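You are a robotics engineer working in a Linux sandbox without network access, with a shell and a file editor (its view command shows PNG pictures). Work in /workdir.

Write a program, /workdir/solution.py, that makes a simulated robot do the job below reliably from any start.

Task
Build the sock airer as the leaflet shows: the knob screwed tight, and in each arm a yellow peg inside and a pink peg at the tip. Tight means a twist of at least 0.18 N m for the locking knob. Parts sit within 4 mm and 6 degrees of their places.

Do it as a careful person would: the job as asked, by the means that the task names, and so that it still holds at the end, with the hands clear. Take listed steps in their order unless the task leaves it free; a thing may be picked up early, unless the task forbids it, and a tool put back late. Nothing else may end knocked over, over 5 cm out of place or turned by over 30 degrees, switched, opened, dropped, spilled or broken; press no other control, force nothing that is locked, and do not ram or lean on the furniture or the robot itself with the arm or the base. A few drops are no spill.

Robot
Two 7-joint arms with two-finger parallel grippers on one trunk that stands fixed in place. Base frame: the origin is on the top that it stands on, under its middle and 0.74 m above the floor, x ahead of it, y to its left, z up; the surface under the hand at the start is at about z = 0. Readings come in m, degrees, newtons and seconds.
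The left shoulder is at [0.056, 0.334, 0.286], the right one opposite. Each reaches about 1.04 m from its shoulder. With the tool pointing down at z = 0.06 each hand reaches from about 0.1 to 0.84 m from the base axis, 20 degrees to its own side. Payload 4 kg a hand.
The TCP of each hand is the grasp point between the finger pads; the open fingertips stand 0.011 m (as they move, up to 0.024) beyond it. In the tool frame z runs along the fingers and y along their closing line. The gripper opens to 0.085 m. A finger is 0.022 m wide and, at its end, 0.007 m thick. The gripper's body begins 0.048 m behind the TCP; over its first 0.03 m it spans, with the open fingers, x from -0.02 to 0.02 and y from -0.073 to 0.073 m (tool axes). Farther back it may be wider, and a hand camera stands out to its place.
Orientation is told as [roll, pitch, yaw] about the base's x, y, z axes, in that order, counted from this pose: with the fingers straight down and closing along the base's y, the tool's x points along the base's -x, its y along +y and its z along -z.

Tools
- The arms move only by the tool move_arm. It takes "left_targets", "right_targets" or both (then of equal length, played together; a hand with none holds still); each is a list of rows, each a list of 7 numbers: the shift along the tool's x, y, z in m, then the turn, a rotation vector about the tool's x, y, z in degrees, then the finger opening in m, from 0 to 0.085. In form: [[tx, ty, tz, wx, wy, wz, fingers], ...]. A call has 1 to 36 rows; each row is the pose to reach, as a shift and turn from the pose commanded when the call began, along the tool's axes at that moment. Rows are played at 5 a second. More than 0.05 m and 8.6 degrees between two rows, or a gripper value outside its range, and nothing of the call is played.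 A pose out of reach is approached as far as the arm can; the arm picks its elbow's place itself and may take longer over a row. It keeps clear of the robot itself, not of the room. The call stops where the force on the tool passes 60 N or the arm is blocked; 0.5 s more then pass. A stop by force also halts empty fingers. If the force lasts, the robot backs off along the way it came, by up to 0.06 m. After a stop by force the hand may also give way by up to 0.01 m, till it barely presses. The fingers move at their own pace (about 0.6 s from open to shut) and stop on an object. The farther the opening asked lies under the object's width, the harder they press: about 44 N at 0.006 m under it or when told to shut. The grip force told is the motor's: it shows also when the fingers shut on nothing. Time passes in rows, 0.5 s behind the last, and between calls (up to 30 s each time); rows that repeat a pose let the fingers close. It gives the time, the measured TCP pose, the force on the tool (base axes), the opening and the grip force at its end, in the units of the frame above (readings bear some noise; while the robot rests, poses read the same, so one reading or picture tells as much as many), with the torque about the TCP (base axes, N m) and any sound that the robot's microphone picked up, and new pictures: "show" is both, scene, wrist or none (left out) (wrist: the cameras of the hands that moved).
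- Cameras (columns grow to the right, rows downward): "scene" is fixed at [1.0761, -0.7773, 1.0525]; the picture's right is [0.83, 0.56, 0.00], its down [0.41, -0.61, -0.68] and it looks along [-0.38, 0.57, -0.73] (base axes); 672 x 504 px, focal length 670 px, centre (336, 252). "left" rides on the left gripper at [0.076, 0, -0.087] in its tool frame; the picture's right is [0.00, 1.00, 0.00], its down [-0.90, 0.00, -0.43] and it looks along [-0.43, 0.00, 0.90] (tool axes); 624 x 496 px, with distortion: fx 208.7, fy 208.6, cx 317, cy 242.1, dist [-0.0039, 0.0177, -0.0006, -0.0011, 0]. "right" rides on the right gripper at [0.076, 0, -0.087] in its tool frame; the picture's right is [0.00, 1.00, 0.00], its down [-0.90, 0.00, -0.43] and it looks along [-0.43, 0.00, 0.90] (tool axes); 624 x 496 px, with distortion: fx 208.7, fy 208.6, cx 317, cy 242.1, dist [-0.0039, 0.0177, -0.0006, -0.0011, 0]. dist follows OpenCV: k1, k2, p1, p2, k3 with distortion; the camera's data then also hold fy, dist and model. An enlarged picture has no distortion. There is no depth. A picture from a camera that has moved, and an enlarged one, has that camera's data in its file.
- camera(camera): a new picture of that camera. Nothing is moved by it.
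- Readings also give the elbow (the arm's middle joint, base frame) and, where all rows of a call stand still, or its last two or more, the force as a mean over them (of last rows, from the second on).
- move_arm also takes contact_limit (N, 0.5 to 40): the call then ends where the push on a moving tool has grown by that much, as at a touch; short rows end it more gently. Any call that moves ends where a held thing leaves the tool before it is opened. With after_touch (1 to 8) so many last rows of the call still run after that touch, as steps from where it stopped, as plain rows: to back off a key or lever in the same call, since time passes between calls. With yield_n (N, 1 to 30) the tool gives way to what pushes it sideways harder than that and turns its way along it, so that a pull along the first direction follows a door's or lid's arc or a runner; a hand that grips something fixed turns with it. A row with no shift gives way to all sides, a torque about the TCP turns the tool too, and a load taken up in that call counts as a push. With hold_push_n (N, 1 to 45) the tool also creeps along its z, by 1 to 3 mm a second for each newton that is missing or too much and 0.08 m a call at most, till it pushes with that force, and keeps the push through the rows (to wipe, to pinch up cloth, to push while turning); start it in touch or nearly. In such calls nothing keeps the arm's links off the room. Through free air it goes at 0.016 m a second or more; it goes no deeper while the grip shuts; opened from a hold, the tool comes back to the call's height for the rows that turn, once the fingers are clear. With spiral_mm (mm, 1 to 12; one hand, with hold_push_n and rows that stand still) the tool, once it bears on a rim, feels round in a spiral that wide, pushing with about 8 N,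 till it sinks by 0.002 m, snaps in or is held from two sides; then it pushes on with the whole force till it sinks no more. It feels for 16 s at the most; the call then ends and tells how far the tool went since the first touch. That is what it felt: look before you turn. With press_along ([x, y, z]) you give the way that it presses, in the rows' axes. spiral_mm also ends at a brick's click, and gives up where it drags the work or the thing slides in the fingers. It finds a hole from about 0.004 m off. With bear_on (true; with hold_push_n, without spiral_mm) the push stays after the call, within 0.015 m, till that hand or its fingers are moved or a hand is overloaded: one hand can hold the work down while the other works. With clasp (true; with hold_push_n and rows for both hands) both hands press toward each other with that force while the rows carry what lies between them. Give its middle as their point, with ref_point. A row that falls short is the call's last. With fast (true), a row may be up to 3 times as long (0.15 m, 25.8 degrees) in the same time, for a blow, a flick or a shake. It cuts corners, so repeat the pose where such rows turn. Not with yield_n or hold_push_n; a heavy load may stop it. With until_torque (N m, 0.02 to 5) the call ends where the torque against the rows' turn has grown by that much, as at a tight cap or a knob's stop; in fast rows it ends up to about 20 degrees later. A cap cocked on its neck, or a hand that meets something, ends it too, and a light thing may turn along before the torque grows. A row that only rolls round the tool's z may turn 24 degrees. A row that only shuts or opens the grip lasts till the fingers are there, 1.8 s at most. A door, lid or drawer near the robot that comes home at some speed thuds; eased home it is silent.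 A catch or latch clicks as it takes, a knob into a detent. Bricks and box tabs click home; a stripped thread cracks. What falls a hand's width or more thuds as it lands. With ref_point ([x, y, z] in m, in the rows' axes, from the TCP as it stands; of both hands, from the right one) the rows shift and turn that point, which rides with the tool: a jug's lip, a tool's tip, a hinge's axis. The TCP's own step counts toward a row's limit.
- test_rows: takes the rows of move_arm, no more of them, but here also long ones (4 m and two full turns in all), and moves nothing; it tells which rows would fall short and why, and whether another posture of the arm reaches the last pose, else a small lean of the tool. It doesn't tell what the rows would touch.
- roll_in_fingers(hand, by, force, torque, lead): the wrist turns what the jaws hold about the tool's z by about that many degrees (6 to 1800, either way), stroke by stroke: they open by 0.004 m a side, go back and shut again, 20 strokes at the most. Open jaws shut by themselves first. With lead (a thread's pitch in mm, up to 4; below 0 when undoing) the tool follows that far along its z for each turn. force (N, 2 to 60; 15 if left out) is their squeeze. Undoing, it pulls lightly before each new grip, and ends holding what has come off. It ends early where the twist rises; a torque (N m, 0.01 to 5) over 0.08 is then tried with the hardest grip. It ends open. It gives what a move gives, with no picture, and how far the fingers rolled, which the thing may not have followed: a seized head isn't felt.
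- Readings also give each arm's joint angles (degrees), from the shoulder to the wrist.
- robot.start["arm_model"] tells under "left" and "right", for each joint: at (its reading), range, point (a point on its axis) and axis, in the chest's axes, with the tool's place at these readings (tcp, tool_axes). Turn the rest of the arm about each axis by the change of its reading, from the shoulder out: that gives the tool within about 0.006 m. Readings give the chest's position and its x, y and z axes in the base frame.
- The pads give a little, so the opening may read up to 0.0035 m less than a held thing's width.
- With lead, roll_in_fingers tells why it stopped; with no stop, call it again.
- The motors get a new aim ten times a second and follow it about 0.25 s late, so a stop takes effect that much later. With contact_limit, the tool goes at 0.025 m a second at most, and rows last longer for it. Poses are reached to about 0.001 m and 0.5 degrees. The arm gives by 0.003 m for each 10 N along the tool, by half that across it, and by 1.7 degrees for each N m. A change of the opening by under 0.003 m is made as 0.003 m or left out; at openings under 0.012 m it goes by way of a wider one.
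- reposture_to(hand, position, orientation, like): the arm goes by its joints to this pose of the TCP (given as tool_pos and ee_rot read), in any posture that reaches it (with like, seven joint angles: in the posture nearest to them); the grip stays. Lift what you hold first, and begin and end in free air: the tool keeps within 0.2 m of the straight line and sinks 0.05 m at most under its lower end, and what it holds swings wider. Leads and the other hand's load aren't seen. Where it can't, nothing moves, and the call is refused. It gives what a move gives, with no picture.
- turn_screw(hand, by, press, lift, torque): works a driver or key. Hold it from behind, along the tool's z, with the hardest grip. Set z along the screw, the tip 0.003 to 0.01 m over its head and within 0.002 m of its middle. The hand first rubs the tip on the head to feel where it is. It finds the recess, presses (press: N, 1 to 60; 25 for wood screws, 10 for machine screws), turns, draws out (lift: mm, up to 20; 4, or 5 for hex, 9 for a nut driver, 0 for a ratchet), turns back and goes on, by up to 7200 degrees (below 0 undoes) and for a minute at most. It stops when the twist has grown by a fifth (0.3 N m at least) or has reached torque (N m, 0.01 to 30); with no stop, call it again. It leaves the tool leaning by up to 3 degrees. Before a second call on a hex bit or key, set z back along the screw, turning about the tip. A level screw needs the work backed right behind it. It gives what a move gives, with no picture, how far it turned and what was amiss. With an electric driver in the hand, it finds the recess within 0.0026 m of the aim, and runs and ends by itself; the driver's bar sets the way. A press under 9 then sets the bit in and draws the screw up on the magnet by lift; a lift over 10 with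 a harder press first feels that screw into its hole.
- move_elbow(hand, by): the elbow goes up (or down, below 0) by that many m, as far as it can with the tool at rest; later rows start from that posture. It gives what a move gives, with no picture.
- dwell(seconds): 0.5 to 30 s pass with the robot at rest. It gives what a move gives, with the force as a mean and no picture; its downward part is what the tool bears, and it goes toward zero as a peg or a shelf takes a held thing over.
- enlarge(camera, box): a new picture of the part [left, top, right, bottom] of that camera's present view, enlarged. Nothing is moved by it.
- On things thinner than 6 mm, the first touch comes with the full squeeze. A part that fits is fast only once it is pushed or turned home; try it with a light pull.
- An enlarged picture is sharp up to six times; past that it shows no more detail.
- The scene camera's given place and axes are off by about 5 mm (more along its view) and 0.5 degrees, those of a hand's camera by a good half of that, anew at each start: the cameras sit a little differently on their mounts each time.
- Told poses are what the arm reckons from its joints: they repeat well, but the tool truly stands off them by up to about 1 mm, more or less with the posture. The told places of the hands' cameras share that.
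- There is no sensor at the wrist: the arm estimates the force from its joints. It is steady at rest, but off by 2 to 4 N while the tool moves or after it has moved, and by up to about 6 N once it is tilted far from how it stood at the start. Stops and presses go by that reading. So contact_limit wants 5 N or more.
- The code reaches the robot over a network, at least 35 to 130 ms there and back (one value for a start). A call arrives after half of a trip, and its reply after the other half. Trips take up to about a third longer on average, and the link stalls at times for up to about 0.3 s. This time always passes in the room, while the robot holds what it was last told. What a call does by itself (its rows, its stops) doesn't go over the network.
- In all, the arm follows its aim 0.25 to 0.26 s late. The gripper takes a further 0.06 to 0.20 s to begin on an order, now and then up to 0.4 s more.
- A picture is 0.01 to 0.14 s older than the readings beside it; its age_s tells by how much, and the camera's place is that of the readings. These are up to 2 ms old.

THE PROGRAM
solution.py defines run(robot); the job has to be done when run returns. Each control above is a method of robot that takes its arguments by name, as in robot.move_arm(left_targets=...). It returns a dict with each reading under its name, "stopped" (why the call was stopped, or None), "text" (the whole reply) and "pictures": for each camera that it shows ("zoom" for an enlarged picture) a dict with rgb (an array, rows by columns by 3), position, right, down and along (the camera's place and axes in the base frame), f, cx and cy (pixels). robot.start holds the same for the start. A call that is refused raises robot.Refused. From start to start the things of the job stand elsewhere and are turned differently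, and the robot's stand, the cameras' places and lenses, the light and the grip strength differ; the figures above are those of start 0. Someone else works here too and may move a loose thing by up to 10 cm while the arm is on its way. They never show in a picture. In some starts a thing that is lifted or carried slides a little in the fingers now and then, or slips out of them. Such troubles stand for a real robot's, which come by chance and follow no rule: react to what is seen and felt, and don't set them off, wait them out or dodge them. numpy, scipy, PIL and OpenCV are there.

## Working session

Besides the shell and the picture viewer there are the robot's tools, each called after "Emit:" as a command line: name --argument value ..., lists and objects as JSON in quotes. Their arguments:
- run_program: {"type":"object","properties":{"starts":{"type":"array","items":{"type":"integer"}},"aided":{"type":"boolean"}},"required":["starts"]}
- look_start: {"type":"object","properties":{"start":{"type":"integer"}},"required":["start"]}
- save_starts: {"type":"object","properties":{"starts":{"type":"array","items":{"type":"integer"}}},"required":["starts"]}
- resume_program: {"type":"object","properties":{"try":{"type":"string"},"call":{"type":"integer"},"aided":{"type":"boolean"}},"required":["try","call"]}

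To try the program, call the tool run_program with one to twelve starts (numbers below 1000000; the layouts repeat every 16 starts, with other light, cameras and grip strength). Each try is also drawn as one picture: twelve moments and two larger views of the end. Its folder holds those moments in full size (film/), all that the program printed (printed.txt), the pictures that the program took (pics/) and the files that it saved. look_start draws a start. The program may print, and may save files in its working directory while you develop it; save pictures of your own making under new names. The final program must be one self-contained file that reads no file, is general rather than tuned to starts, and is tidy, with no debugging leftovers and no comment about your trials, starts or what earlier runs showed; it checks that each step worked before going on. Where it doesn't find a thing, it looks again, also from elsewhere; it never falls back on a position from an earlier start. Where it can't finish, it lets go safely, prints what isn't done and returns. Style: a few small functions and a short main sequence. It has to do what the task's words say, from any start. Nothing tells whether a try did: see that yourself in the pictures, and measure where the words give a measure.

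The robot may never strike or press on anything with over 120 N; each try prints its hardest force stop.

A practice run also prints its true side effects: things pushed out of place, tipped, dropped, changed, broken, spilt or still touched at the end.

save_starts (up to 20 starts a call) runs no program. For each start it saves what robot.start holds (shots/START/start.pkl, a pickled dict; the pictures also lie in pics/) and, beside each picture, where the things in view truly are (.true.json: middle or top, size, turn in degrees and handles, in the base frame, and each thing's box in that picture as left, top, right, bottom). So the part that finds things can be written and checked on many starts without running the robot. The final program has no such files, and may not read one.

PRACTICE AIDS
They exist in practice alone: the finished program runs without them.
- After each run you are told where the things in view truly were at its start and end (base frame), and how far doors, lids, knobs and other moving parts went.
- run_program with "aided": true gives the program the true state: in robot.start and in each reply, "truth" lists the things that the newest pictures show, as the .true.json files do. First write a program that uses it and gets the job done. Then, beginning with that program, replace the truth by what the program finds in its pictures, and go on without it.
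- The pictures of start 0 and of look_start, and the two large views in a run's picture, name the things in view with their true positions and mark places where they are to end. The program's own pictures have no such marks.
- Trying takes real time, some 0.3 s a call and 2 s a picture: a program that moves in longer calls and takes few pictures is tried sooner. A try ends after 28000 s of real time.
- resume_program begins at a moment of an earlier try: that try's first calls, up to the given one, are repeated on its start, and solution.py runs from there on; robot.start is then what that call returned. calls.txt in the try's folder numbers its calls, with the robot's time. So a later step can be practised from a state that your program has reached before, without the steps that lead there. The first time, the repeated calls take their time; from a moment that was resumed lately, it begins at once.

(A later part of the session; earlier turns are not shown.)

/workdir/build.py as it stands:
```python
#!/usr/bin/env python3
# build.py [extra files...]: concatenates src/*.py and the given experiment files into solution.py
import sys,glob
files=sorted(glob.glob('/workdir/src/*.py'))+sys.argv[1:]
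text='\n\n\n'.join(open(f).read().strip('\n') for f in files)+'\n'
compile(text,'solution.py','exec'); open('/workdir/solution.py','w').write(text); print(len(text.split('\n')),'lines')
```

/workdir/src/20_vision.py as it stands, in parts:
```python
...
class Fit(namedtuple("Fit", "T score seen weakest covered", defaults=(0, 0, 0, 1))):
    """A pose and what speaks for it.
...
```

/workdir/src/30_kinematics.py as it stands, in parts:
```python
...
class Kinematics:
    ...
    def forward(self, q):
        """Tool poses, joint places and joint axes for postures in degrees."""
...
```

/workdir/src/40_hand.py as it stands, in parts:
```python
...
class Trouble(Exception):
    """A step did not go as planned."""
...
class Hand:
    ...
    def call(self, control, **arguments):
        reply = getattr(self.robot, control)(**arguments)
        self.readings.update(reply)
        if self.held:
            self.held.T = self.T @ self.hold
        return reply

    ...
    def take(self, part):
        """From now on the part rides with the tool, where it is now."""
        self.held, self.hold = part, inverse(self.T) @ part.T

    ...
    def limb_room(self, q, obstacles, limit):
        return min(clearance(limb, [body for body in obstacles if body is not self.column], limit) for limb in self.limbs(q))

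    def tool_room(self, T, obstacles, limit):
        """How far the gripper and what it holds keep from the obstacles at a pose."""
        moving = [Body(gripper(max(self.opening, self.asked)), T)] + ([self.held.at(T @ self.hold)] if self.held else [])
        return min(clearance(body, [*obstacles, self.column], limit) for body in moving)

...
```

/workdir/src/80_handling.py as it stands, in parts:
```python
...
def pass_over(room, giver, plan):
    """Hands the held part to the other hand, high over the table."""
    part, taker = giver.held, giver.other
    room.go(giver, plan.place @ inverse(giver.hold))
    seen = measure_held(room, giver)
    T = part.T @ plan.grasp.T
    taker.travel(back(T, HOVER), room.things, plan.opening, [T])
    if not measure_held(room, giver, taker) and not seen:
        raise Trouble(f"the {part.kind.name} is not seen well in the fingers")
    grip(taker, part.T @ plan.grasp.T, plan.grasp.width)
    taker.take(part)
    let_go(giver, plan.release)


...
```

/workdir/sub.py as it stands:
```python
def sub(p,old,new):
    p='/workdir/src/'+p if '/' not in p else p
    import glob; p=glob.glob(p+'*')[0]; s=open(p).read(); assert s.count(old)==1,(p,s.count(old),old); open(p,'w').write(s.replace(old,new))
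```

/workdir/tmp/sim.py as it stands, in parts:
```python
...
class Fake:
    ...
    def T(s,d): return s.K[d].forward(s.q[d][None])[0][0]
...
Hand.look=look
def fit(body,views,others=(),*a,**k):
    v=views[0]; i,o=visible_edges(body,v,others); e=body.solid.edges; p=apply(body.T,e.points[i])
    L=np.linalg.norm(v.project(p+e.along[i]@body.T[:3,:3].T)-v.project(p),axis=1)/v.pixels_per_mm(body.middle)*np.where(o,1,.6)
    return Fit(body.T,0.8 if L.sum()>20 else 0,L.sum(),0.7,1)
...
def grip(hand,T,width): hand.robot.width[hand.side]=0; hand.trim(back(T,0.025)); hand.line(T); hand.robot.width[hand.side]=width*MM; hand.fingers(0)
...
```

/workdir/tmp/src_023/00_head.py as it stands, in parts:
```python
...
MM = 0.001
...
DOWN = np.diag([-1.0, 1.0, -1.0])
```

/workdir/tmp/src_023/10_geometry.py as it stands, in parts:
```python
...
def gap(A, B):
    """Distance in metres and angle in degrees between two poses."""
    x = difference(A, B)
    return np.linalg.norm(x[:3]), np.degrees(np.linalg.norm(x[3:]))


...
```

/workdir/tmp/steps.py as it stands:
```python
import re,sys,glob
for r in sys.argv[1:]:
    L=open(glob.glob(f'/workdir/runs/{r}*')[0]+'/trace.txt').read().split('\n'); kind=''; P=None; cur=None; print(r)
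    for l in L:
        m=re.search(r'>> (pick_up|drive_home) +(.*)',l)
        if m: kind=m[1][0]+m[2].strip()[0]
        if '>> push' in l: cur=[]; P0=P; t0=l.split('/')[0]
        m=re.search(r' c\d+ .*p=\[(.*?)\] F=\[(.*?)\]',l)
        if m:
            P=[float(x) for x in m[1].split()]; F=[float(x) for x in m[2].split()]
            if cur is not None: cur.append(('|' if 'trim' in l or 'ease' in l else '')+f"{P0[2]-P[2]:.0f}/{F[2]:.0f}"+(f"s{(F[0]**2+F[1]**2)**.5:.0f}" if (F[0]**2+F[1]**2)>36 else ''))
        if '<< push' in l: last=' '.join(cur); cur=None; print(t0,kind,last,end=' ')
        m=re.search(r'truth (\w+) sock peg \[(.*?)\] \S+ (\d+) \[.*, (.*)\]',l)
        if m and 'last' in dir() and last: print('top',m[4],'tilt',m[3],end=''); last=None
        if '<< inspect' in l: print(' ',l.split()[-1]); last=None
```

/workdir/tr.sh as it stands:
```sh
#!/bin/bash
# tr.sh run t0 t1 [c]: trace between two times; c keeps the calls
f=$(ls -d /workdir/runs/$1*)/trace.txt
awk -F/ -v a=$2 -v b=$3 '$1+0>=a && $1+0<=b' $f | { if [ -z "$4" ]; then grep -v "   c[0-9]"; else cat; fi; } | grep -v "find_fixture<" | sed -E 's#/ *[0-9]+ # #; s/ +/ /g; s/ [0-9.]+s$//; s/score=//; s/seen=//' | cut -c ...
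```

```bash
cd /workdir && python3 - <<'E'
from sub import sub
sub('40','''        """Goes by the joints to a pose and posture, if that way is clear; tells whether it did."""
        way = np.linspace(self.posture, q, 12)[1:]
        if all(self.tool_room(P, obstacles, 0.02) > 0.015 for P in self.kinematics.forward(way)[0]):
            with contextlib.suppress(self.robot.Refused):
                return self.call("reposture_to", hand=self.side, position=T[:3, 3].tolist(), like=q.tolist(),
                                 orientation=Rotation.from_matrix(T[:3, :3] @ DOWN).as_euler("xyz", True).tolist())
        return None
''','''        """Goes by the joints to a pose and posture, in one leg or three, if that way is clear; tells whether it did."""
        postures = np.linspace(self.posture, q, 13)[1:]
        way = list(zip([*self.kinematics.forward(postures[:-1])[0], T], postures))
        if all(self.tool_room(P, obstacles, 0.02) > 0.015 and self.limb_room(like, obstacles, MM) > 0 for P, like in way):
            for legs in (way[-1:], way[3::4]):
                with contextlib.suppress(self.robot.Refused):
                    for P, like in legs:
                        self.call("reposture_to", hand=self.side, position=P[:3, 3].tolist(), like=like.tolist(),
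                                  orientation=Rotation.from_matrix(P[:3, :3] @ DOWN).as_euler("xyz", True).tolist())
                    return True
        return False
''')
E
python3 build.py exp/dbg.py && (python3 tmp/sim.py 0.03 1 45 44 > tmp/s1.txt 2>&1 &) ; python3 tmp/sim.py 0.03 3 40 41 ; sleep 1; cat tmp/s1.txt; python3 tmp/steps.py 024_start83 | tail -32;  python3 tmp/steps.py 024_start91 | tail -22
```

```text
2250 lines
40 3 135s/30s reposes 2 drop arm [496. -17.  30.] t180 | (drop-in go) | right hand found no way to its goal. | (drop-in go) | right hand found no way to its goal. | (drop-in go) | right hand found no way to its goal. | (drop-in go) | right hand found no way to its goal. | (drop-in go) | right hand found no way to its goal. | (drop-in go) | right hand found no way to its goal. {'grip<pass_over:GRIP/GRIP': -38, 'grip<pass_over:FOREARM/FOREARM': -13, 'grip<pass_over:FOREARM/GRIP': -55, 'grip<pass_over:GRIP/UPPER_ARM': -50, 'short:line<trim': 535, 'grip<pass_over:FOREARM/UPPER_ARM': -68, 'short:line<grip': 318, 'let_go<let_go:FOREARM/GRIP': -42, 'let_go<let_go:UPPER_ARM/FOREARM': -68, 'let_go<let_go:GRIP/GRIP': -18, 'rise<change_posture:GRIP/GRIP': -19, 'rise<change_posture:FOREARM/GRIP': -15, 'rise<change_posture:UPPER_ARM/FOREARM': -47}
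41 3 107s/31s reposes 1 drop arm [491.  38.  29.] t180 | (drop-in go) | right hand found no way to its goal. | (drop-in go) | right hand found no way to its goal. | (drop-in go) | right hand found no way to its goal. | (drop-in go) | right hand found no way to its goal. | (drop-in go) | right hand found no way to its goal. | (drop-in go) | right hand found no way to its goal. {'grip<pass_over:GRIP/GRIP': -35, 'grip<pass_over:FOREARM/FOREARM': -10, 'grip<pass_over:FOREARM/GRIP': -44, 'grip<pass_over:FOREARM/UPPER_ARM': -75, 'grip<pass_over:GRIP/UPPER_ARM': -76, 'short:line<trim': 277, 'short:line<grip': 161, 'let_go<let_go:UPPER_ARM/FOREARM': -75}
45 1 195s/40s reposes 3 drop arm [566.  17.   6.] t11 | arm cannot go in as it is held. | (drop-in go) | right hand found no way to its goal. | (drop-in go) | right hand found no way to its goal. | (drop-in go) | right hand found no way to its goal. | (drop-in go) | right hand found no way to its goal. | (drop-in go) | right hand found no way to its goal. {'grip<pass_over:GRIP/GRIP': -36, 'grip<pass_over:FOREARM/FOREARM': -32, 'grip<pass_over:UPPER_ARM/LEAFLET': -66, 'grip<pass_over:FOREARM/ARM': -24, 'grip<pass_over:GRIP/table': -158, 'grip<pass_over:FOREARM/table': -231, 'short:line<trim': 127, 'grip<pass_over:FOREARM/PEG': -35, 'grip<pass_over:UPPER_ARM/table': -64, 'grip<pass_over:GRIP/PEG_TRAY': -31, 'short:line<grip': 122}
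024_start83
 131.1 ph 7/1 12/-1 19/1 22/2 22/5 22/8 22/10 22/15 22/1   True
 174.6 pa 6/-1 12/-1 15/3 15/8 17/8 17/0   True
 207.0 pa 6/-2 12/-2 15/4 16/6 17/8 17/-0   True
 240.6 pa 6/-1 11/-1 15/1 16/4 17/6 18/8 17/1   True
 272.1 pa 6/-0 12/0 15/4 16/7 17/10 16/1   True
 305.6 pa 6/-0 12/-1 15/3 16/8 17/10s7 16/-0   True
 338.9 pa 7/-1 12/-0 15/4 16/8 15/-1   True
 379.6 pl    True
 627.5 py 3/3 8/6 14/6 20/6 26/6 29/10 30/19 30/25 28/-0 top 0.156 tilt 0  True
 670.2 py 1/6 7/5 12/8 19/6 24/7 27/13 27/20 27/28s8 27/-1 top 0.156 tilt 1  True
 709.7 py 3/5 4/13 10/13 16/11 21/11 27/13 28/20 29/27s6 28/0 top 0.156 tilt 0  True
 746.5 py 4/4 4/10 10/12 18/10 24/11 29/11 29/21s9 30/27s11 28/-2   True
 779.5 py 3/6 6/9 11/9 17/11 24/8 28/11 29/17 29/23 29/27 29/5 28/2 top 0.156 tilt 1  True
 814.7 py 1/5 2/11 9/10 14/11 20/12 26/10 28/17 28/23 28/27 27/4 27/0 top 0.156 tilt 0  True
 865.4 pp 3/3 7/6 12/6 19/6 24/6 29/7 30/15 30/22 31/25 29/2 28/0  890.6 pp 2/4 6/6 13/5 19/6 25/7 29/9 29/17 30/24 28/2 27/0 top 0.156 tilt 1  True
 934.9 pp 3/4 5/11 11/11 16/10 22/11 28/12 29/20 30/26s8 29/-2 top 0.156 tilt 1  True
 968.4 pp 4/4 8/6 14/7 19/8 25/9 30/10 30/18 31/28 28/2 top 0.156 tilt 1  True
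1001.9 pp 3/3 9/5 15/3 21/5 26/5 30/10 30/20s10 31/27s12 28/-1 top 0.156 tilt 1  True
1037.5 pp 4/4 5/10 10/10 15/10 21/11 27/10 30/12 31/19 32/24 30/8 29/2 top 0.156 tilt 1  True
1075.8 pp 4/2 7/6 14/6 18/6 25/5 29/9 30/17 30/21 31/23 32/27 30/6 30/2   True
  True
024_start91
 131.2 ph 6/-1 12/1 18/-0 20/3 20/6 20/8 20/12 20/1   True
 242.7 pa 6/2 12/1 16/4 16/8 18/7 18/1   True
 278.1 pa 6/1 12/2 15/5 17/6 17/8 17/1   True
 313.4 pa 6/1 12/2 15/6 17/8 18/9 17/2   True
 351.5 pa 6/2 11/2 15/7 16/10s7 14/1   True
 387.8 pa 6/2 12/1 16/4 17/8 17/10 16/1   True
 488.2 pa 6/0 13/-1 17/2 18/4 17/2   True
 550.3 pl 3/-0   True
 804.5 py 3/4 4/11 10/11 16/11 22/10 28/11 29/18 30/24 29/3 28/-0 top 0.156 tilt 0  True
 840.8 py 4/4 6/9 11/10 17/11 23/10 29/11 30/17 30/27 29/1 top 0.156 tilt 1  True
 878.7 py 4/6 8/7 14/6 20/6 26/6 29/11 29/19 30/28s8 28/1 top 0.158 tilt 3  True
 922.0 py 4/5 9/7 15/6 21/7 26/7 29/13 30/21s8 31/26s8 29/-1 top 0.157 tilt 2  True
 966.5 py 3/4 7/5 13/5 19/6 24/5 29/8 29/15 29/21 30/26s7 29/4 29/2   True
1039.3 py 2/8 5/9 11/11 17/10 23/10 27/13 27/21s6 28/27s6 27/2 top 0.156 tilt 1  True
1090.1 pp 4/4 6/9 12/10 17/10 23/10 29/9 31/16 32/22 32/27 30/4 30/3   True
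1128.6 pp 6/1 7/8 13/8 19/9 25/9 31/11 33/17 34/25s7 31/0 top 0.156 tilt 1  True
1163.0 pp 3/6 6/9 12/8 18/11 25/11 29/13 30/22s9 31/27s9 27/0 top 0.157 tilt 3  True
1202.2 pp 4/5 7/9 13/9 18/9 24/9 30/8 31/14 32/21 33/26 30/7 30/3 top 0.156 tilt 2  True
1262.4 pp 3/6 8/7 14/8 20/7 26/7 28/13 29/19 30/27 28/4   True
1310.3 pp 5/1 8/6 14/7 19/6 25/5 31/6 32/12 33/19 34/22 34/25 32/9 31/3 31/2 top 0.156 tilt 1  True
  True
```

```bash
cd /workdir && python3 - <<'E'
from sub import sub
sub('80','''    grip(taker, part.T @ plan.grasp.T, plan.grasp.width)
    taker.take(part)
''','''    distance, angle = gap(part.T @ plan.grasp.T, T)
    if distance > 0.015 or angle > 15:
        raise Trouble(f"the {part.kind.name} has moved in the fingers")
    grip(taker, part.T @ plan.grasp.T, plan.grasp.width)
    taker.take(part)
''')
sub('/workdir/tmp/sim.py','''def fit(body,views,others=(),*a,**k):
''','''def fit(body,views,others=(),*a,**k):
    if sys._getframe(1).f_code.co_name=='measure_held': return Fit(body.T)
''')
E
python3 build.py exp/dbg.py && (python3 tmp/sim.py 0.03 1 45 44 > tmp/s1.txt 2>&1 &) ; python3 tmp/sim.py 0.03 3 40 41 ; sleep 1; cat tmp/s1.txt
```

```text
2253 lines
40 3 652s/236s reposes 20 drop arm [395.  64.  30.] t180 | drop pink peg [406. -72.  36.] t180 | drop pink peg [351. -61.  24.] t180 | there is no room to grip pink peg. | there is no room to grip pink peg. | there is no room to grip pink peg. | there is no room to grip pink peg. | there is no room to grip pink peg. | there is no room to grip pink peg. {}
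41 3 446s/33s reposes 12 drop arm [491.  38.  29.] t180 | drop yellow peg [170. 395.   5.] t86 | there is no room to grip yellow peg. | there is no room to grip yellow peg. | there is no room to grip yellow peg. | there is no room to grip yellow peg. | there is no room to grip yellow peg. | there is no room to grip yellow peg. {'rise<change_posture:ARM/ARM': -5, 'withdraw<take_stock:GRIP/PEG': -6}
45 1 529s/50s reposes 11 drop arm [400.  85.   6.] t11 | drop locking knob [168. 220.  17.] t180 | The airer is built. {}
44 1 478s/165s reposes 10 drop yellow peg [ 524. -166.   19.] t86 | there is no room to grip yellow peg. | there is no room to grip yellow peg. | there is no room to grip yellow peg. | there is no room to grip yellow peg. | there is no room to grip yellow peg. | there is no room to grip yellow peg. {}
```

Emit:
run_program --starts '[96,98,101,102,104,105,106,108]' --aided true

```text
start 96: the program ran to its end; ended at 1180 s after 831 calls; force stops 0; side effects: none; picture: runs/025_start96/film.png
truly, at the start (base frame, m): airer stand middle [0.565, -0.019, 0.077], turned -172.0 degrees; airer hub middle [0.445, 0.195, 0.017], turned 90.0 degrees; airer arm middle [0.621, -0.416, 0.017], turned 169.0 degrees; yellow sock peg middle [0.613, 0.097, 0.024], turned 153.0 degrees; pink sock peg middle [0.615, 0.223, 0.029], turned 90.0 degrees; airer arm middle [0.591, -0.337, 0.023], turned 96.0 degrees; yellow sock peg middle [0.615, 0.267, 0.029], turned 90.0 degrees; pink sock peg middle [0.615, 0.311, 0.029], turned 90.0 degrees; airer arm middle [0.545, -0.345, 0.023], turned 96.0 degrees; yellow sock peg middle [0.57, 0.223, 0.029], turned 90.0 degrees; pink sock peg middle [0.541, 0.118, 0.024], turned -131.0 degrees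; airer arm middle [0.5, -0.371, 0.023], turned 87.0 degrees; yellow sock peg middle [0.57, 0.311, 0.029], turned 90.0 degrees; pink sock peg middle [0.57, 0.267, 0.029], turned 90.0 degrees; airer arm middle [0.454, -0.354, 0.023], turned 96.0 degrees; yellow sock peg middle [0.525, 0.179, 0.029], turned 90.0 degrees
truly, at the end (base frame, m): airer stand middle [0.565, -0.019, 0.077], turned -172.0 degrees; airer hub middle [0.566, -0.019, 0.118], turned 8.0 degrees; airer arm middle [0.493, -0.029, 0.125], turned -172.0 degrees; yellow sock peg middle [0.61, -0.078, 0.132], turned -52.0 degrees; pink sock peg middle [0.524, -0.127, 0.132], turned 68.0 degrees; airer arm middle [0.61, -0.078, 0.125], turned -52.0 degrees; yellow sock peg middle [0.638, -0.01, 0.132], turned 8.0 degrees; pink sock peg middle [0.498, 0.074, 0.132], turned -53.0 degrees; airer arm middle [0.522, 0.04, 0.125], turned 126.0 degrees; yellow sock peg middle [0.594, 0.048, 0.132], turned -112.0 degrees; pink sock peg middle [0.68, -0.005, 0.132], turned -173.0 degrees; airer arm middle [0.539, -0.088, 0.125], turned -111.0 degrees; yellow sock peg middle [0.539, -0.087, 0.132], turned 67.0 degrees; pink sock peg middle [0.452, -0.034, 0.133], turned 9.0 degrees; airer arm middle [0.594, 0.049, 0.125], turned 67.0 degrees; yellow sock peg middle [0.523, 0.039, 0.133], turned 127.0 degrees
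109:fingers did not get part. | 1180:The airer is built. real 1586s

start 98: the program ran to its end; ended at 1092 s after 782 calls; force stops 0; side effects: none; picture: runs/025_start98/film.png
truly, at the start (base frame, m): airer stand middle [0.582, -0.104, 0.077], turned -117.0 degrees; airer hub middle [0.445, 0.145, 0.017], turned 90.0 degrees; airer arm middle [0.656, -0.304, 0.02], turned -107.0 degrees; yellow sock peg middle [0.615, 0.129, 0.029], turned 90.0 degrees; pink sock peg middle [0.615, 0.173, 0.029], turned 90.0 degrees; airer arm middle [0.615, -0.44, 0.02], turned 82.0 degrees; yellow sock peg middle [0.615, 0.217, 0.029], turned 90.0 degrees; pink sock peg middle [0.575, 0.373, 0.024], turned 160.0 degrees; airer arm middle [0.553, -0.385, 0.023], turned 90.0 degrees; yellow sock peg middle [0.57, 0.173, 0.029], turned 90.0 degrees; pink sock peg middle [0.57, 0.129, 0.029], turned 90.0 degrees; airer arm middle [0.507, -0.385, 0.023], turned 90.0 degrees; yellow sock peg middle [0.57, 0.261, 0.029], turned 90.0 degrees; pink sock peg middle [0.57, 0.217, 0.029], turned 90.0 degrees; airer arm middle [0.461, -0.385, 0.023], turned 90.0 degrees; yellow sock peg middle [0.525, 0.129, 0.029], turned 90.0 degrees
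truly, at the end (base frame, m): airer stand middle [0.582, -0.104, 0.077], turned -117.0 degrees; airer hub middle [0.582, -0.103, 0.118], turned -178.0 degrees; airer arm middle [0.655, -0.101, 0.125], turned 2.0 degrees; yellow sock peg middle [0.62, -0.166, 0.132], turned 122.0 degrees; pink sock peg middle [0.52, -0.007, 0.133], turned 123.0 degrees; airer arm middle [0.508, -0.107, 0.125], turned -177.0 degrees; yellow sock peg middle [0.548, -0.169, 0.132], turned 62.0 degrees; pink sock peg middle [0.636, -0.002, 0.132], turned 62.0 degrees; airer arm middle [0.548, -0.169, 0.125], turned -117.0 degrees; yellow sock peg middle [0.543, -0.042, 0.133], turned 122.0 degrees; pink sock peg middle [0.529, -0.206, 0.132], turned 62.0 degrees; airer arm middle [0.62, -0.166, 0.125], turned -59.0 degrees; yellow sock peg middle [0.509, -0.107, 0.132], turned -177.0 degrees; pink sock peg middle [0.697, -0.099, 0.132], turned 2.0 degrees; airer arm middle [0.616, -0.038, 0.125], turned 62.0 degrees; yellow sock peg middle [0.655, -0.101, 0.132], turned -178.0 degrees
1092:The airer is built. real 1478s

start 101: the program ran to its end; ended at 1400 s after 909 calls; force stops 0; side effects: none; picture: runs/025_start101/film.png
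truly, at the start (base frame, m): airer stand middle [0.473, -0.14, 0.077], turned -24.0 degrees; airer hub middle [0.445, 0.145, 0.017], turned 90.0 degrees; airer arm middle [0.629, -0.398, 0.023], turned 84.0 degrees; yellow sock peg middle [0.615, 0.129, 0.029], turned 90.0 degrees; pink sock peg middle [0.615, 0.173, 0.029], turned 90.0 degrees; airer arm middle [0.583, -0.393, 0.023], turned 84.0 degrees; yellow sock peg middle [0.615, 0.217, 0.029], turned 90.0 degrees; pink sock peg middle [0.61, 0.322, 0.024], turned 33.0 degrees; airer arm middle [0.537, -0.387, 0.023], turned 84.0 degrees; yellow sock peg middle [0.57, 0.173, 0.029], turned 90.0 degrees; pink sock peg middle [0.57, 0.129, 0.029], turned 90.0 degrees; airer arm middle [0.482, -0.443, 0.02], turned 96.0 degrees; yellow sock peg middle [0.57, 0.261, 0.029], turned 90.0 degrees; pink sock peg middle [0.57, 0.217, 0.029], turned 90.0 degrees; airer arm middle [0.446, -0.377, 0.023], turned 84.0 degrees; yellow sock peg middle [0.53, 0.093, 0.028], turned 169.0 degrees
truly, at the end (base frame, m): airer stand middle [0.473, -0.141, 0.077], turned -24.0 degrees; airer hub middle [0.473, -0.14, 0.118], turned -23.0 degrees; airer arm middle [0.541, -0.169, 0.126], turned -23.0 degrees; yellow sock peg middle [0.532, -0.097, 0.132], turned 37.0 degrees; pink sock peg middle [0.566, -0.072, 0.132], turned 37.0 degrees; airer arm middle [0.464, -0.068, 0.125], turned 97.0 degrees; yellow sock peg middle [0.465, -0.069, 0.132], turned -84.0 degrees; pink sock peg middle [0.381, -0.209, 0.132], turned 37.0 degrees; airer arm middle [0.414, -0.185, 0.125], turned -143.0 degrees; yellow sock peg middle [0.407, -0.112, 0.133], turned 157.0 degrees; pink sock peg middle [0.579, -0.185, 0.132], turned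 -24.0 degrees; airer arm middle [0.482, -0.213, 0.125], turned -83.0 degrees; yellow sock peg middle [0.415, -0.184, 0.132], turned 36.0 degrees; pink sock peg middle [0.46, -0.027, 0.132], turned -82.0 degrees; airer arm middle [0.406, -0.111, 0.125], turned 157.0 degrees; yellow sock peg middle [0.54, -0.169, 0.132], turned -22.0 degrees
1126:there is no room to grip pink peg. | 1160:there is no room to grip pink peg. | 1196:there is no room to grip pink peg. | 1231:there is no room to grip pink peg. | 1262:there is no room to grip pink peg. | 1297:there is no room to grip pink peg. | 1335:there is no room to grip pink peg. | 1365:there is no room to grip pink peg. | 1400:there is no room to grip pink peg. real 1829s

start 102: the program ran to its end; ended at 1073 s after 776 calls; force stops 0; side effects: none; picture: runs/025_start102/film.png
truly, at the start (base frame, m): airer stand middle [0.488, -0.054, 0.077], turned -13.0 degrees; airer hub middle [0.445, 0.195, 0.017], turned 90.0 degrees; airer arm middle [0.638, -0.302, 0.023], turned 96.0 degrees; yellow sock peg middle [0.613, 0.119, 0.024], turned 126.0 degrees; pink sock peg middle [0.615, 0.223, 0.029], turned 90.0 degrees; airer arm middle [0.617, -0.404, 0.008], turned -85.0 degrees; yellow sock peg middle [0.615, 0.267, 0.029], turned 90.0 degrees; pink sock peg middle [0.615, 0.311, 0.029], turned 90.0 degrees; airer arm middle [0.547, -0.312, 0.023], turned 96.0 degrees; yellow sock peg middle [0.57, 0.223, 0.029], turned 90.0 degrees; pink sock peg middle [0.57, 0.179, 0.029], turned 90.0 degrees; airer arm middle [0.495, -0.298, 0.023], turned -90.0 degrees; yellow sock peg middle [0.57, 0.311, 0.029], turned 90.0 degrees; pink sock peg middle [0.57, 0.267, 0.029], turned 90.0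 degrees; airer arm middle [0.456, -0.322, 0.023], turned 96.0 degrees; yellow sock peg middle [0.561, 0.084, 0.024], turned 119.0 degrees
truly, at the end (base frame, m): airer stand middle [0.489, -0.054, 0.077], turned -15.0 degrees; airer hub middle [0.489, -0.054, 0.118], turned -16.0 degrees; airer arm middle [0.56, -0.074, 0.125], turned -16.0 degrees; yellow sock peg middle [0.542, -0.003, 0.132], turned -135.0 degrees; pink sock peg middle [0.462, 0.057, 0.132], turned 105.0 degrees; airer arm middle [0.436, -0.105, 0.125], turned -136.0 degrees; yellow sock peg middle [0.419, -0.034, 0.132], turned 165.0 degrees; pink sock peg middle [0.379, -0.022, 0.132], turned 166.0 degrees; airer arm middle [0.472, 0.017, 0.125], turned 103.0 degrees; yellow sock peg middle [0.436, -0.105, 0.132], turned 45.0 degrees; pink sock peg middle [0.6, -0.086, 0.132], turned -16.0 degrees; airer arm middle [0.508, -0.125, 0.125], turned -75.0 degrees; yellow sock peg middle [0.508, -0.125, 0.132], turned -75.0 degrees; pink sock peg middle [0.518, -0.166, 0.132], turned -76.0 degrees; airer arm middle [0.419, -0.033, 0.125], turned 164.0 degrees; yellow sock peg middle [0.56, -0.074, 0.132], turned 164.0 degrees
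1072:The airer is built. real 1459s

start 104: the program ran to its end; ended at 1127 s after 818 calls; force stops 0; side effects: none; picture: runs/025_start104/film.png
truly, at the start (base frame, m): airer stand middle [0.441, -0.004, 0.077], turned -121.0 degrees; airer hub middle [0.212, 0.134, 0.017], turned 135.0 degrees; airer arm middle [0.72, -0.164, 0.01], turned 45.0 degrees; yellow sock peg middle [0.374, 0.162, 0.024], turned 153.0 degrees; pink sock peg middle [0.313, 0.274, 0.029], turned 135.0 degrees; airer arm middle [0.622, -0.123, 0.01], turned -117.0 degrees; yellow sock peg middle [0.281, 0.305, 0.029], turned 135.0 degrees; pink sock peg middle [0.25, 0.337, 0.029], turned 135.0 degrees; airer arm middle [0.694, -0.231, 0.023], turned 136.0 degrees; yellow sock peg middle [0.281, 0.243, 0.029], turned 135.0 degrees; pink sock peg middle [0.338, 0.188, 0.028], turned -140.0 degrees; airer arm middle [0.643, -0.241, 0.023], turned 135.0 degrees; yellow sock peg middle [0.187, 0.32, 0.028], turned -79.0 degrees; pink sock peg middle [0.25, 0.274, 0.029], turned 135.0 degrees; airer arm middle [0.61, -0.273, 0.023], turned 135.0 degrees; yellow sock peg middle [0.303, 0.084, 0.024], turned 87.0 degrees
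truly, at the end (base frame, m): airer stand middle [0.441, -0.005, 0.077], turned -122.0 degrees; airer hub middle [0.441, -0.004, 0.118], turned 58.0 degrees; airer arm middle [0.403, -0.067, 0.126], turned -121.0 degrees; yellow sock peg middle [0.476, -0.069, 0.132], turned -62.0 degrees; pink sock peg middle [0.381, -0.102, 0.132], turned -121.0 degrees; airer arm middle [0.368, -0.001, 0.125], turned 177.0 degrees; yellow sock peg middle [0.369, -0.001, 0.133], turned 179.0 degrees; pink sock peg middle [0.327, 0.001, 0.132], turned 177.0 degrees; airer arm middle [0.476, -0.069, 0.125], turned -62.0 degrees; yellow sock peg middle [0.481, 0.058, 0.132], turned -121.0 degrees; pink sock peg middle [0.503, 0.093, 0.133], turned -122.0 degrees; airer arm middle [0.408, 0.061, 0.125], turned 117.0 degrees; yellow sock peg middle [0.408, 0.06, 0.133], turned -63.0 degrees; pink sock peg middle [0.495, -0.106, 0.132], turned -62.0 degrees; airer arm middle [0.481, 0.058, 0.125], turned 58.0 degrees; yellow sock peg middle [0.515, -0.007, 0.133], turned -2.0 degrees
287:fingers did not get part. | 1127:The airer is built. real 1591s

start 105: the program ran to its end; ended at 1115 s after 771 calls; force stops 0; side effects: none; picture: runs/025_start105/film.png
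truly, at the start (base frame, m): airer stand middle [0.449, 0.061, 0.077], turned -61.0 degrees; airer hub middle [0.212, 0.134, 0.017], turned 135.0 degrees; airer arm middle [0.736, -0.125, 0.023], turned 138.0 degrees; yellow sock peg middle [0.383, 0.198, 0.024], turned 97.0 degrees; pink sock peg middle [0.312, 0.274, 0.029], turned 135.0 degrees; airer arm middle [0.705, -0.159, 0.023], turned 138.0 degrees; yellow sock peg middle [0.281, 0.306, 0.029], turned 135.0 degrees; pink sock peg middle [0.218, 0.389, 0.024], turned 21.0 degrees; airer arm middle [0.679, -0.199, 0.023], turned 151.0 degrees; yellow sock peg middle [0.281, 0.243, 0.029], turned 135.0 degrees; pink sock peg middle [0.32, 0.169, 0.028], turned 153.0 degrees; airer arm middle [0.644, -0.228, 0.023], turned 138.0 degrees; yellow sock peg middle [0.183, 0.405, 0.024], turned 9.0 degrees; pink sock peg middle [0.25, 0.274, 0.029], turned 135.0 degrees; airer arm middle [0.614, -0.262, 0.023], turned 138.0 degrees; yellow sock peg middle [0.28, 0.18, 0.029], turned 135.0 degrees
truly, at the end (base frame, m): airer stand middle [0.448, 0.063, 0.077], turned -63.0 degrees; airer hub middle [0.449, 0.062, 0.118], turned 178.0 degrees; airer arm middle [0.409, 0.0, 0.125], turned -122.0 degrees; yellow sock peg middle [0.488, 0.124, 0.132], turned 56.0 degrees; pink sock peg middle [0.511, 0.159, 0.132], turned 57.0 degrees; airer arm middle [0.375, 0.065, 0.125], turned 178.0 degrees; yellow sock peg middle [0.375, 0.065, 0.133], turned -3.0 degrees; pink sock peg middle [0.398, 0.165, 0.132], turned -65.0 degrees; airer arm middle [0.483, -0.003, 0.125], turned -62.0 degrees; yellow sock peg middle [0.41, 0.001, 0.132], turned -122.0 degrees; pink sock peg middle [0.387, -0.035, 0.132], turned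 58.0 degrees; airer arm middle [0.416, 0.128, 0.125], turned 116.0 degrees; yellow sock peg middle [0.416, 0.128, 0.132], turned -63.0 degrees; pink sock peg middle [0.334, 0.067, 0.132], turned 178.0 degrees; airer arm middle [0.488, 0.124, 0.125], turned 57.0 degrees; yellow sock peg middle [0.522, 0.06, 0.132], turned -3.0 degrees
1115:The airer is built. real 1539s

start 106: the program ran to its end; ended at 1115 s after 813 calls; force stops 0; side effects: none; picture: runs/025_start106/film.png
truly, at the start (base frame, m): airer stand middle [0.506, -0.084, 0.077], turned 21.0 degrees; airer hub middle [0.445, 0.195, 0.017], turned 90.0 degrees; airer arm middle [0.639, -0.352, 0.023], turned 99.0 degrees; yellow sock peg middle [0.615, 0.179, 0.029], turned 90.0 degrees; pink sock peg middle [0.615, 0.223, 0.029], turned 90.0 degrees; airer arm middle [0.594, -0.359, 0.023], turned 99.0 degrees; yellow sock peg middle [0.615, 0.267, 0.029], turned 90.0 degrees; pink sock peg middle [0.615, 0.311, 0.029], turned 90.0 degrees; airer arm middle [0.52, -0.299, 0.02], turned -171.0 degrees; yellow sock peg middle [0.57, 0.223, 0.029], turned 90.0 degrees; pink sock peg middle [0.567, 0.088, 0.024], turned 124.0 degrees; airer arm middle [0.503, -0.374, 0.023], turned 99.0 degrees; yellow sock peg middle [0.57, 0.311, 0.029], turned 90.0 degrees; pink sock peg middle [0.57, 0.267, 0.029], turned 90.0 degrees; airer arm middle [0.457, -0.382, 0.023], turned 99.0 degrees; yellow sock peg middle [0.525, 0.179, 0.029], turned 90.0 degrees
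truly, at the end (base frame, m): airer stand middle [0.505, -0.084, 0.077], turned 21.0 degrees; airer hub middle [0.505, -0.084, 0.118], turned 22.0 degrees; airer arm middle [0.516, -0.011, 0.125], turned 82.0 degrees; yellow sock peg middle [0.515, -0.012, 0.132], turned -97.0 degrees; pink sock peg middle [0.416, -0.012, 0.132], turned 143.0 degrees; airer arm middle [0.495, -0.157, 0.125], turned -98.0 degrees; yellow sock peg middle [0.449, -0.038, 0.132], turned 142.0 degrees; pink sock peg middle [0.489, -0.198, 0.132], turned -98.0 degrees; airer arm middle [0.437, -0.112, 0.125], turned -157.0 degrees; yellow sock peg middle [0.573, -0.057, 0.132], turned 21.0 degrees; pink sock peg middle [0.596, -0.155, 0.132], turned -38.0 degrees; airer arm middle [0.448, -0.038, 0.125], turned 141.0 degrees; yellow sock peg middle [0.438, -0.111, 0.132], turned 22.0 degrees; pink sock peg middle [0.613, -0.041, 0.132], turned -157.0 degrees; airer arm middle [0.574, -0.057, 0.125], turned 22.0 degrees; yellow sock peg middle [0.563, -0.129, 0.132], turned -39.0 degrees
1115:The airer is built. real 1554s

start 108: the program ran to its end; ended at 1153 s after 807 calls; force stops 0; side effects: none; picture: runs/025_start108/film.png
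truly, at the start (base frame, m): airer stand middle [0.505, -0.126, 0.077], turned 137.0 degrees; airer hub middle [0.452, 0.119, 0.017], turned -126.0 degrees; airer arm middle [0.636, -0.363, 0.023], turned 99.0 degrees; yellow sock peg middle [0.615, 0.129, 0.029], turned 90.0 degrees; pink sock peg middle [0.615, 0.173, 0.029], turned 90.0 degrees; airer arm middle [0.591, -0.371, 0.023], turned 99.0 degrees; yellow sock peg middle [0.615, 0.217, 0.029], turned 90.0 degrees; pink sock peg middle [0.608, 0.371, 0.024], turned -70.0 degrees; airer arm middle [0.545, -0.378, 0.023], turned 99.0 degrees; yellow sock peg middle [0.57, 0.173, 0.029], turned 90.0 degrees; pink sock peg middle [0.57, 0.129, 0.029], turned 90.0 degrees; airer arm middle [0.502, -0.254, 0.01], turned 4.0 degrees; yellow sock peg middle [0.556, 0.369, 0.024], turned -77.0 degrees; pink sock peg middle [0.57, 0.217, 0.029], turned 90.0 degrees; airer arm middle [0.455, -0.392, 0.023], turned 99.0 degrees; yellow sock peg middle [0.523, 0.095, 0.028], turned 121.0 degrees
truly, at the end (base frame, m): airer stand middle [0.505, -0.126, 0.077], turned 133.0 degrees; airer hub middle [0.505, -0.126, 0.118], turned 132.0 degrees; airer arm middle [0.577, -0.111, 0.125], turned 12.0 degrees; yellow sock peg middle [0.457, -0.072, 0.132], turned -48.0 degrees; pink sock peg middle [0.393, -0.151, 0.133], turned 11.0 degrees; airer arm middle [0.456, -0.072, 0.125], turned 132.0 degrees; yellow sock peg middle [0.577, -0.111, 0.132], turned 12.0 degrees; pink sock peg middle [0.428, -0.041, 0.132], turned -48.0 degrees; airer arm middle [0.483, -0.196, 0.125], turned -108.0 degrees; yellow sock peg middle [0.483, -0.196, 0.132], turned -108.0 degrees; pink sock peg middle [0.583, -0.212, 0.132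], turned -47.0 degrees; airer arm middle [0.433, -0.142, 0.125], turned -168.0 degrees; yellow sock peg middle [0.527, -0.057, 0.132], turned 73.0 degrees; pink sock peg middle [0.47, -0.236, 0.132], turned 71.0 degrees; airer arm middle [0.527, -0.056, 0.125], turned 73.0 degrees; yellow sock peg middle [0.554, -0.181, 0.132], turned 132.0 degrees
1153:The airer is built. real 1590s
```

```bash
cd /workdir; W=200 ./tr.sh 025_start101 1120 1270 | grep -v "<<\|TRAY" | head -40; grep -n "idn.*pink" runs/025_start101/trace.txt | head -7 | cut -c1-160
```

```text
1123.5 fit v159 held_fit<measure_held pinkPEG p=[566.8 -72.2 139.5] yaw=37.0 tilt=0.3 0.60 38 cov=1.00 d=[ 0.4 -0.4 0. 0.3 -0. 0. ]
1123.5 >> leave_in_seat left 
1126.0 >> inspect pink peg left
1126.0 truth pink sock peg [0.566, -0.072, 0.132] 37.0 1 [0.108, 0.156]
1126.0 fit v160 seated_fit<inspect pinkPEG p=[566.8 -71.6 140.6] yaw=36.9 tilt=0.5 0.73 74 cov=0.92 d=[ 0.4 0.3 -0. -0.1 -0.5 0.3]
1126.0 fit v160 seated_fit<inspect pinkPEG p=[566.7 -71.7 140.9] yaw=36.9 tilt=0.9 0.74 74 cov=0.92 d=[ 0.4 0.2 -7.7 0.2 -0.9 0.3]
1126.0 fit v160 seated_fit<inspect pinkPEG p=[558.5 -75.6 157.3] yaw=36.8 tilt=0.2 0.43 72 cov=0.97 d=[-7.9 -3.8 0.7 -0.1 -0.1 0.2]
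1126.0 fit v160 seated_fit<inspect pinkPEG p=[557.4 -77.7 169.8] yaw=36.8 tilt=1.3 0.43 82 cov=1.00 d=[-9. -5.8 5.2 -1. -0.8 0.1]
1126.0 fit v160 seated_fit<inspect pinkPEG p=[560.6 -75. 170.3] yaw=36.8 tilt=0.4 0.25 88 cov=0.95 d=[-5.8 -3.2 -2.3 -0.2 -0.3 0.2]
1126.0 >> pick_up pink peg
1126.0 plan handover None
1126.0 plan handover None
1126.0 plan handover None
1126.0 plan handover None
1126.0 plan handover None
1126.0 plan handover None
1126.0 plan handover None
1126.0 plan handover None
1126.0 plan handover None
1126.0 plan handover None
1126.0 plan handover None
1126.0 plan handover None
1126.0 plan handover None
1126.0 plan handover None
1126.0 plan pickup None
1126.0 !! Looking again: there is no room to grip the pink peg.
1126.0 >> take_stock 
1151.2 >> survey pink peg
1151.2 >> explore 
1160.5 idn v169 explore<survey pink peg p=[493.2 151.3 10.7] yaw=-98.8 tilt=91.3 0.84 81 cov=1.00
1160.5 >> pick_up pink peg
1160.5 plan handover None
1160.5 plan handover None
1160.5 plan handover None
1160.5 plan handover None
1160.5 plan handover None
1160.5 plan handover None
1160.5 plan handover None
1160.5 plan handover None
1160.5 plan handover None
49:  92.7/ 127  idn v31 explore<survey pink peg p=[571.1 217.2  38. ] yaw=90.0 tilt=0.1 score=0.88 seen=74 cov=1.00  0.1s
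50:  92.7/ 129  idn v32 explore<survey pink peg p=[493.4 151.4   9.8] yaw=-99.5 tilt=86.7 score=0.66 seen=66 cov=0.99  1.5s
51:  92.7/ 130  idn v33 explore<survey pink peg p=[526.2 260.9  38. ] yaw=90.0 tilt=0.3 score=0.85 seen=77 cov=1.00  0.2s
52:  92.7/ 131  idn v34 explore<survey pink peg p=[571.  129.5  38. ] yaw=90.3 tilt=0.3 score=0.91 seen=76 cov=1.00  0.4s
53:  92.7/ 133  idn v35 explore<survey pink peg p=[615.9 173.3  38. ] yaw=90.2 tilt=0.4 score=0.87 seen=80 cov=1.00  0.7s
54:  92.7/ 136  idn v36 explore<survey pink peg p=[610.9 321.6  33.3] yaw=32.6 tilt=0.2 score=0.87 seen=139 cov=1.00  2.7s
826: 907.0/1184  idn v129 measure_loose<pick_up pink peg p=[570.5 128.4  38. ] yaw=90.2 tilt=0.2 score=0.89 seen=74 cov=1.00 d=[-0.6 -1.2 -0.   0.2  0.  -0.1] 0
```

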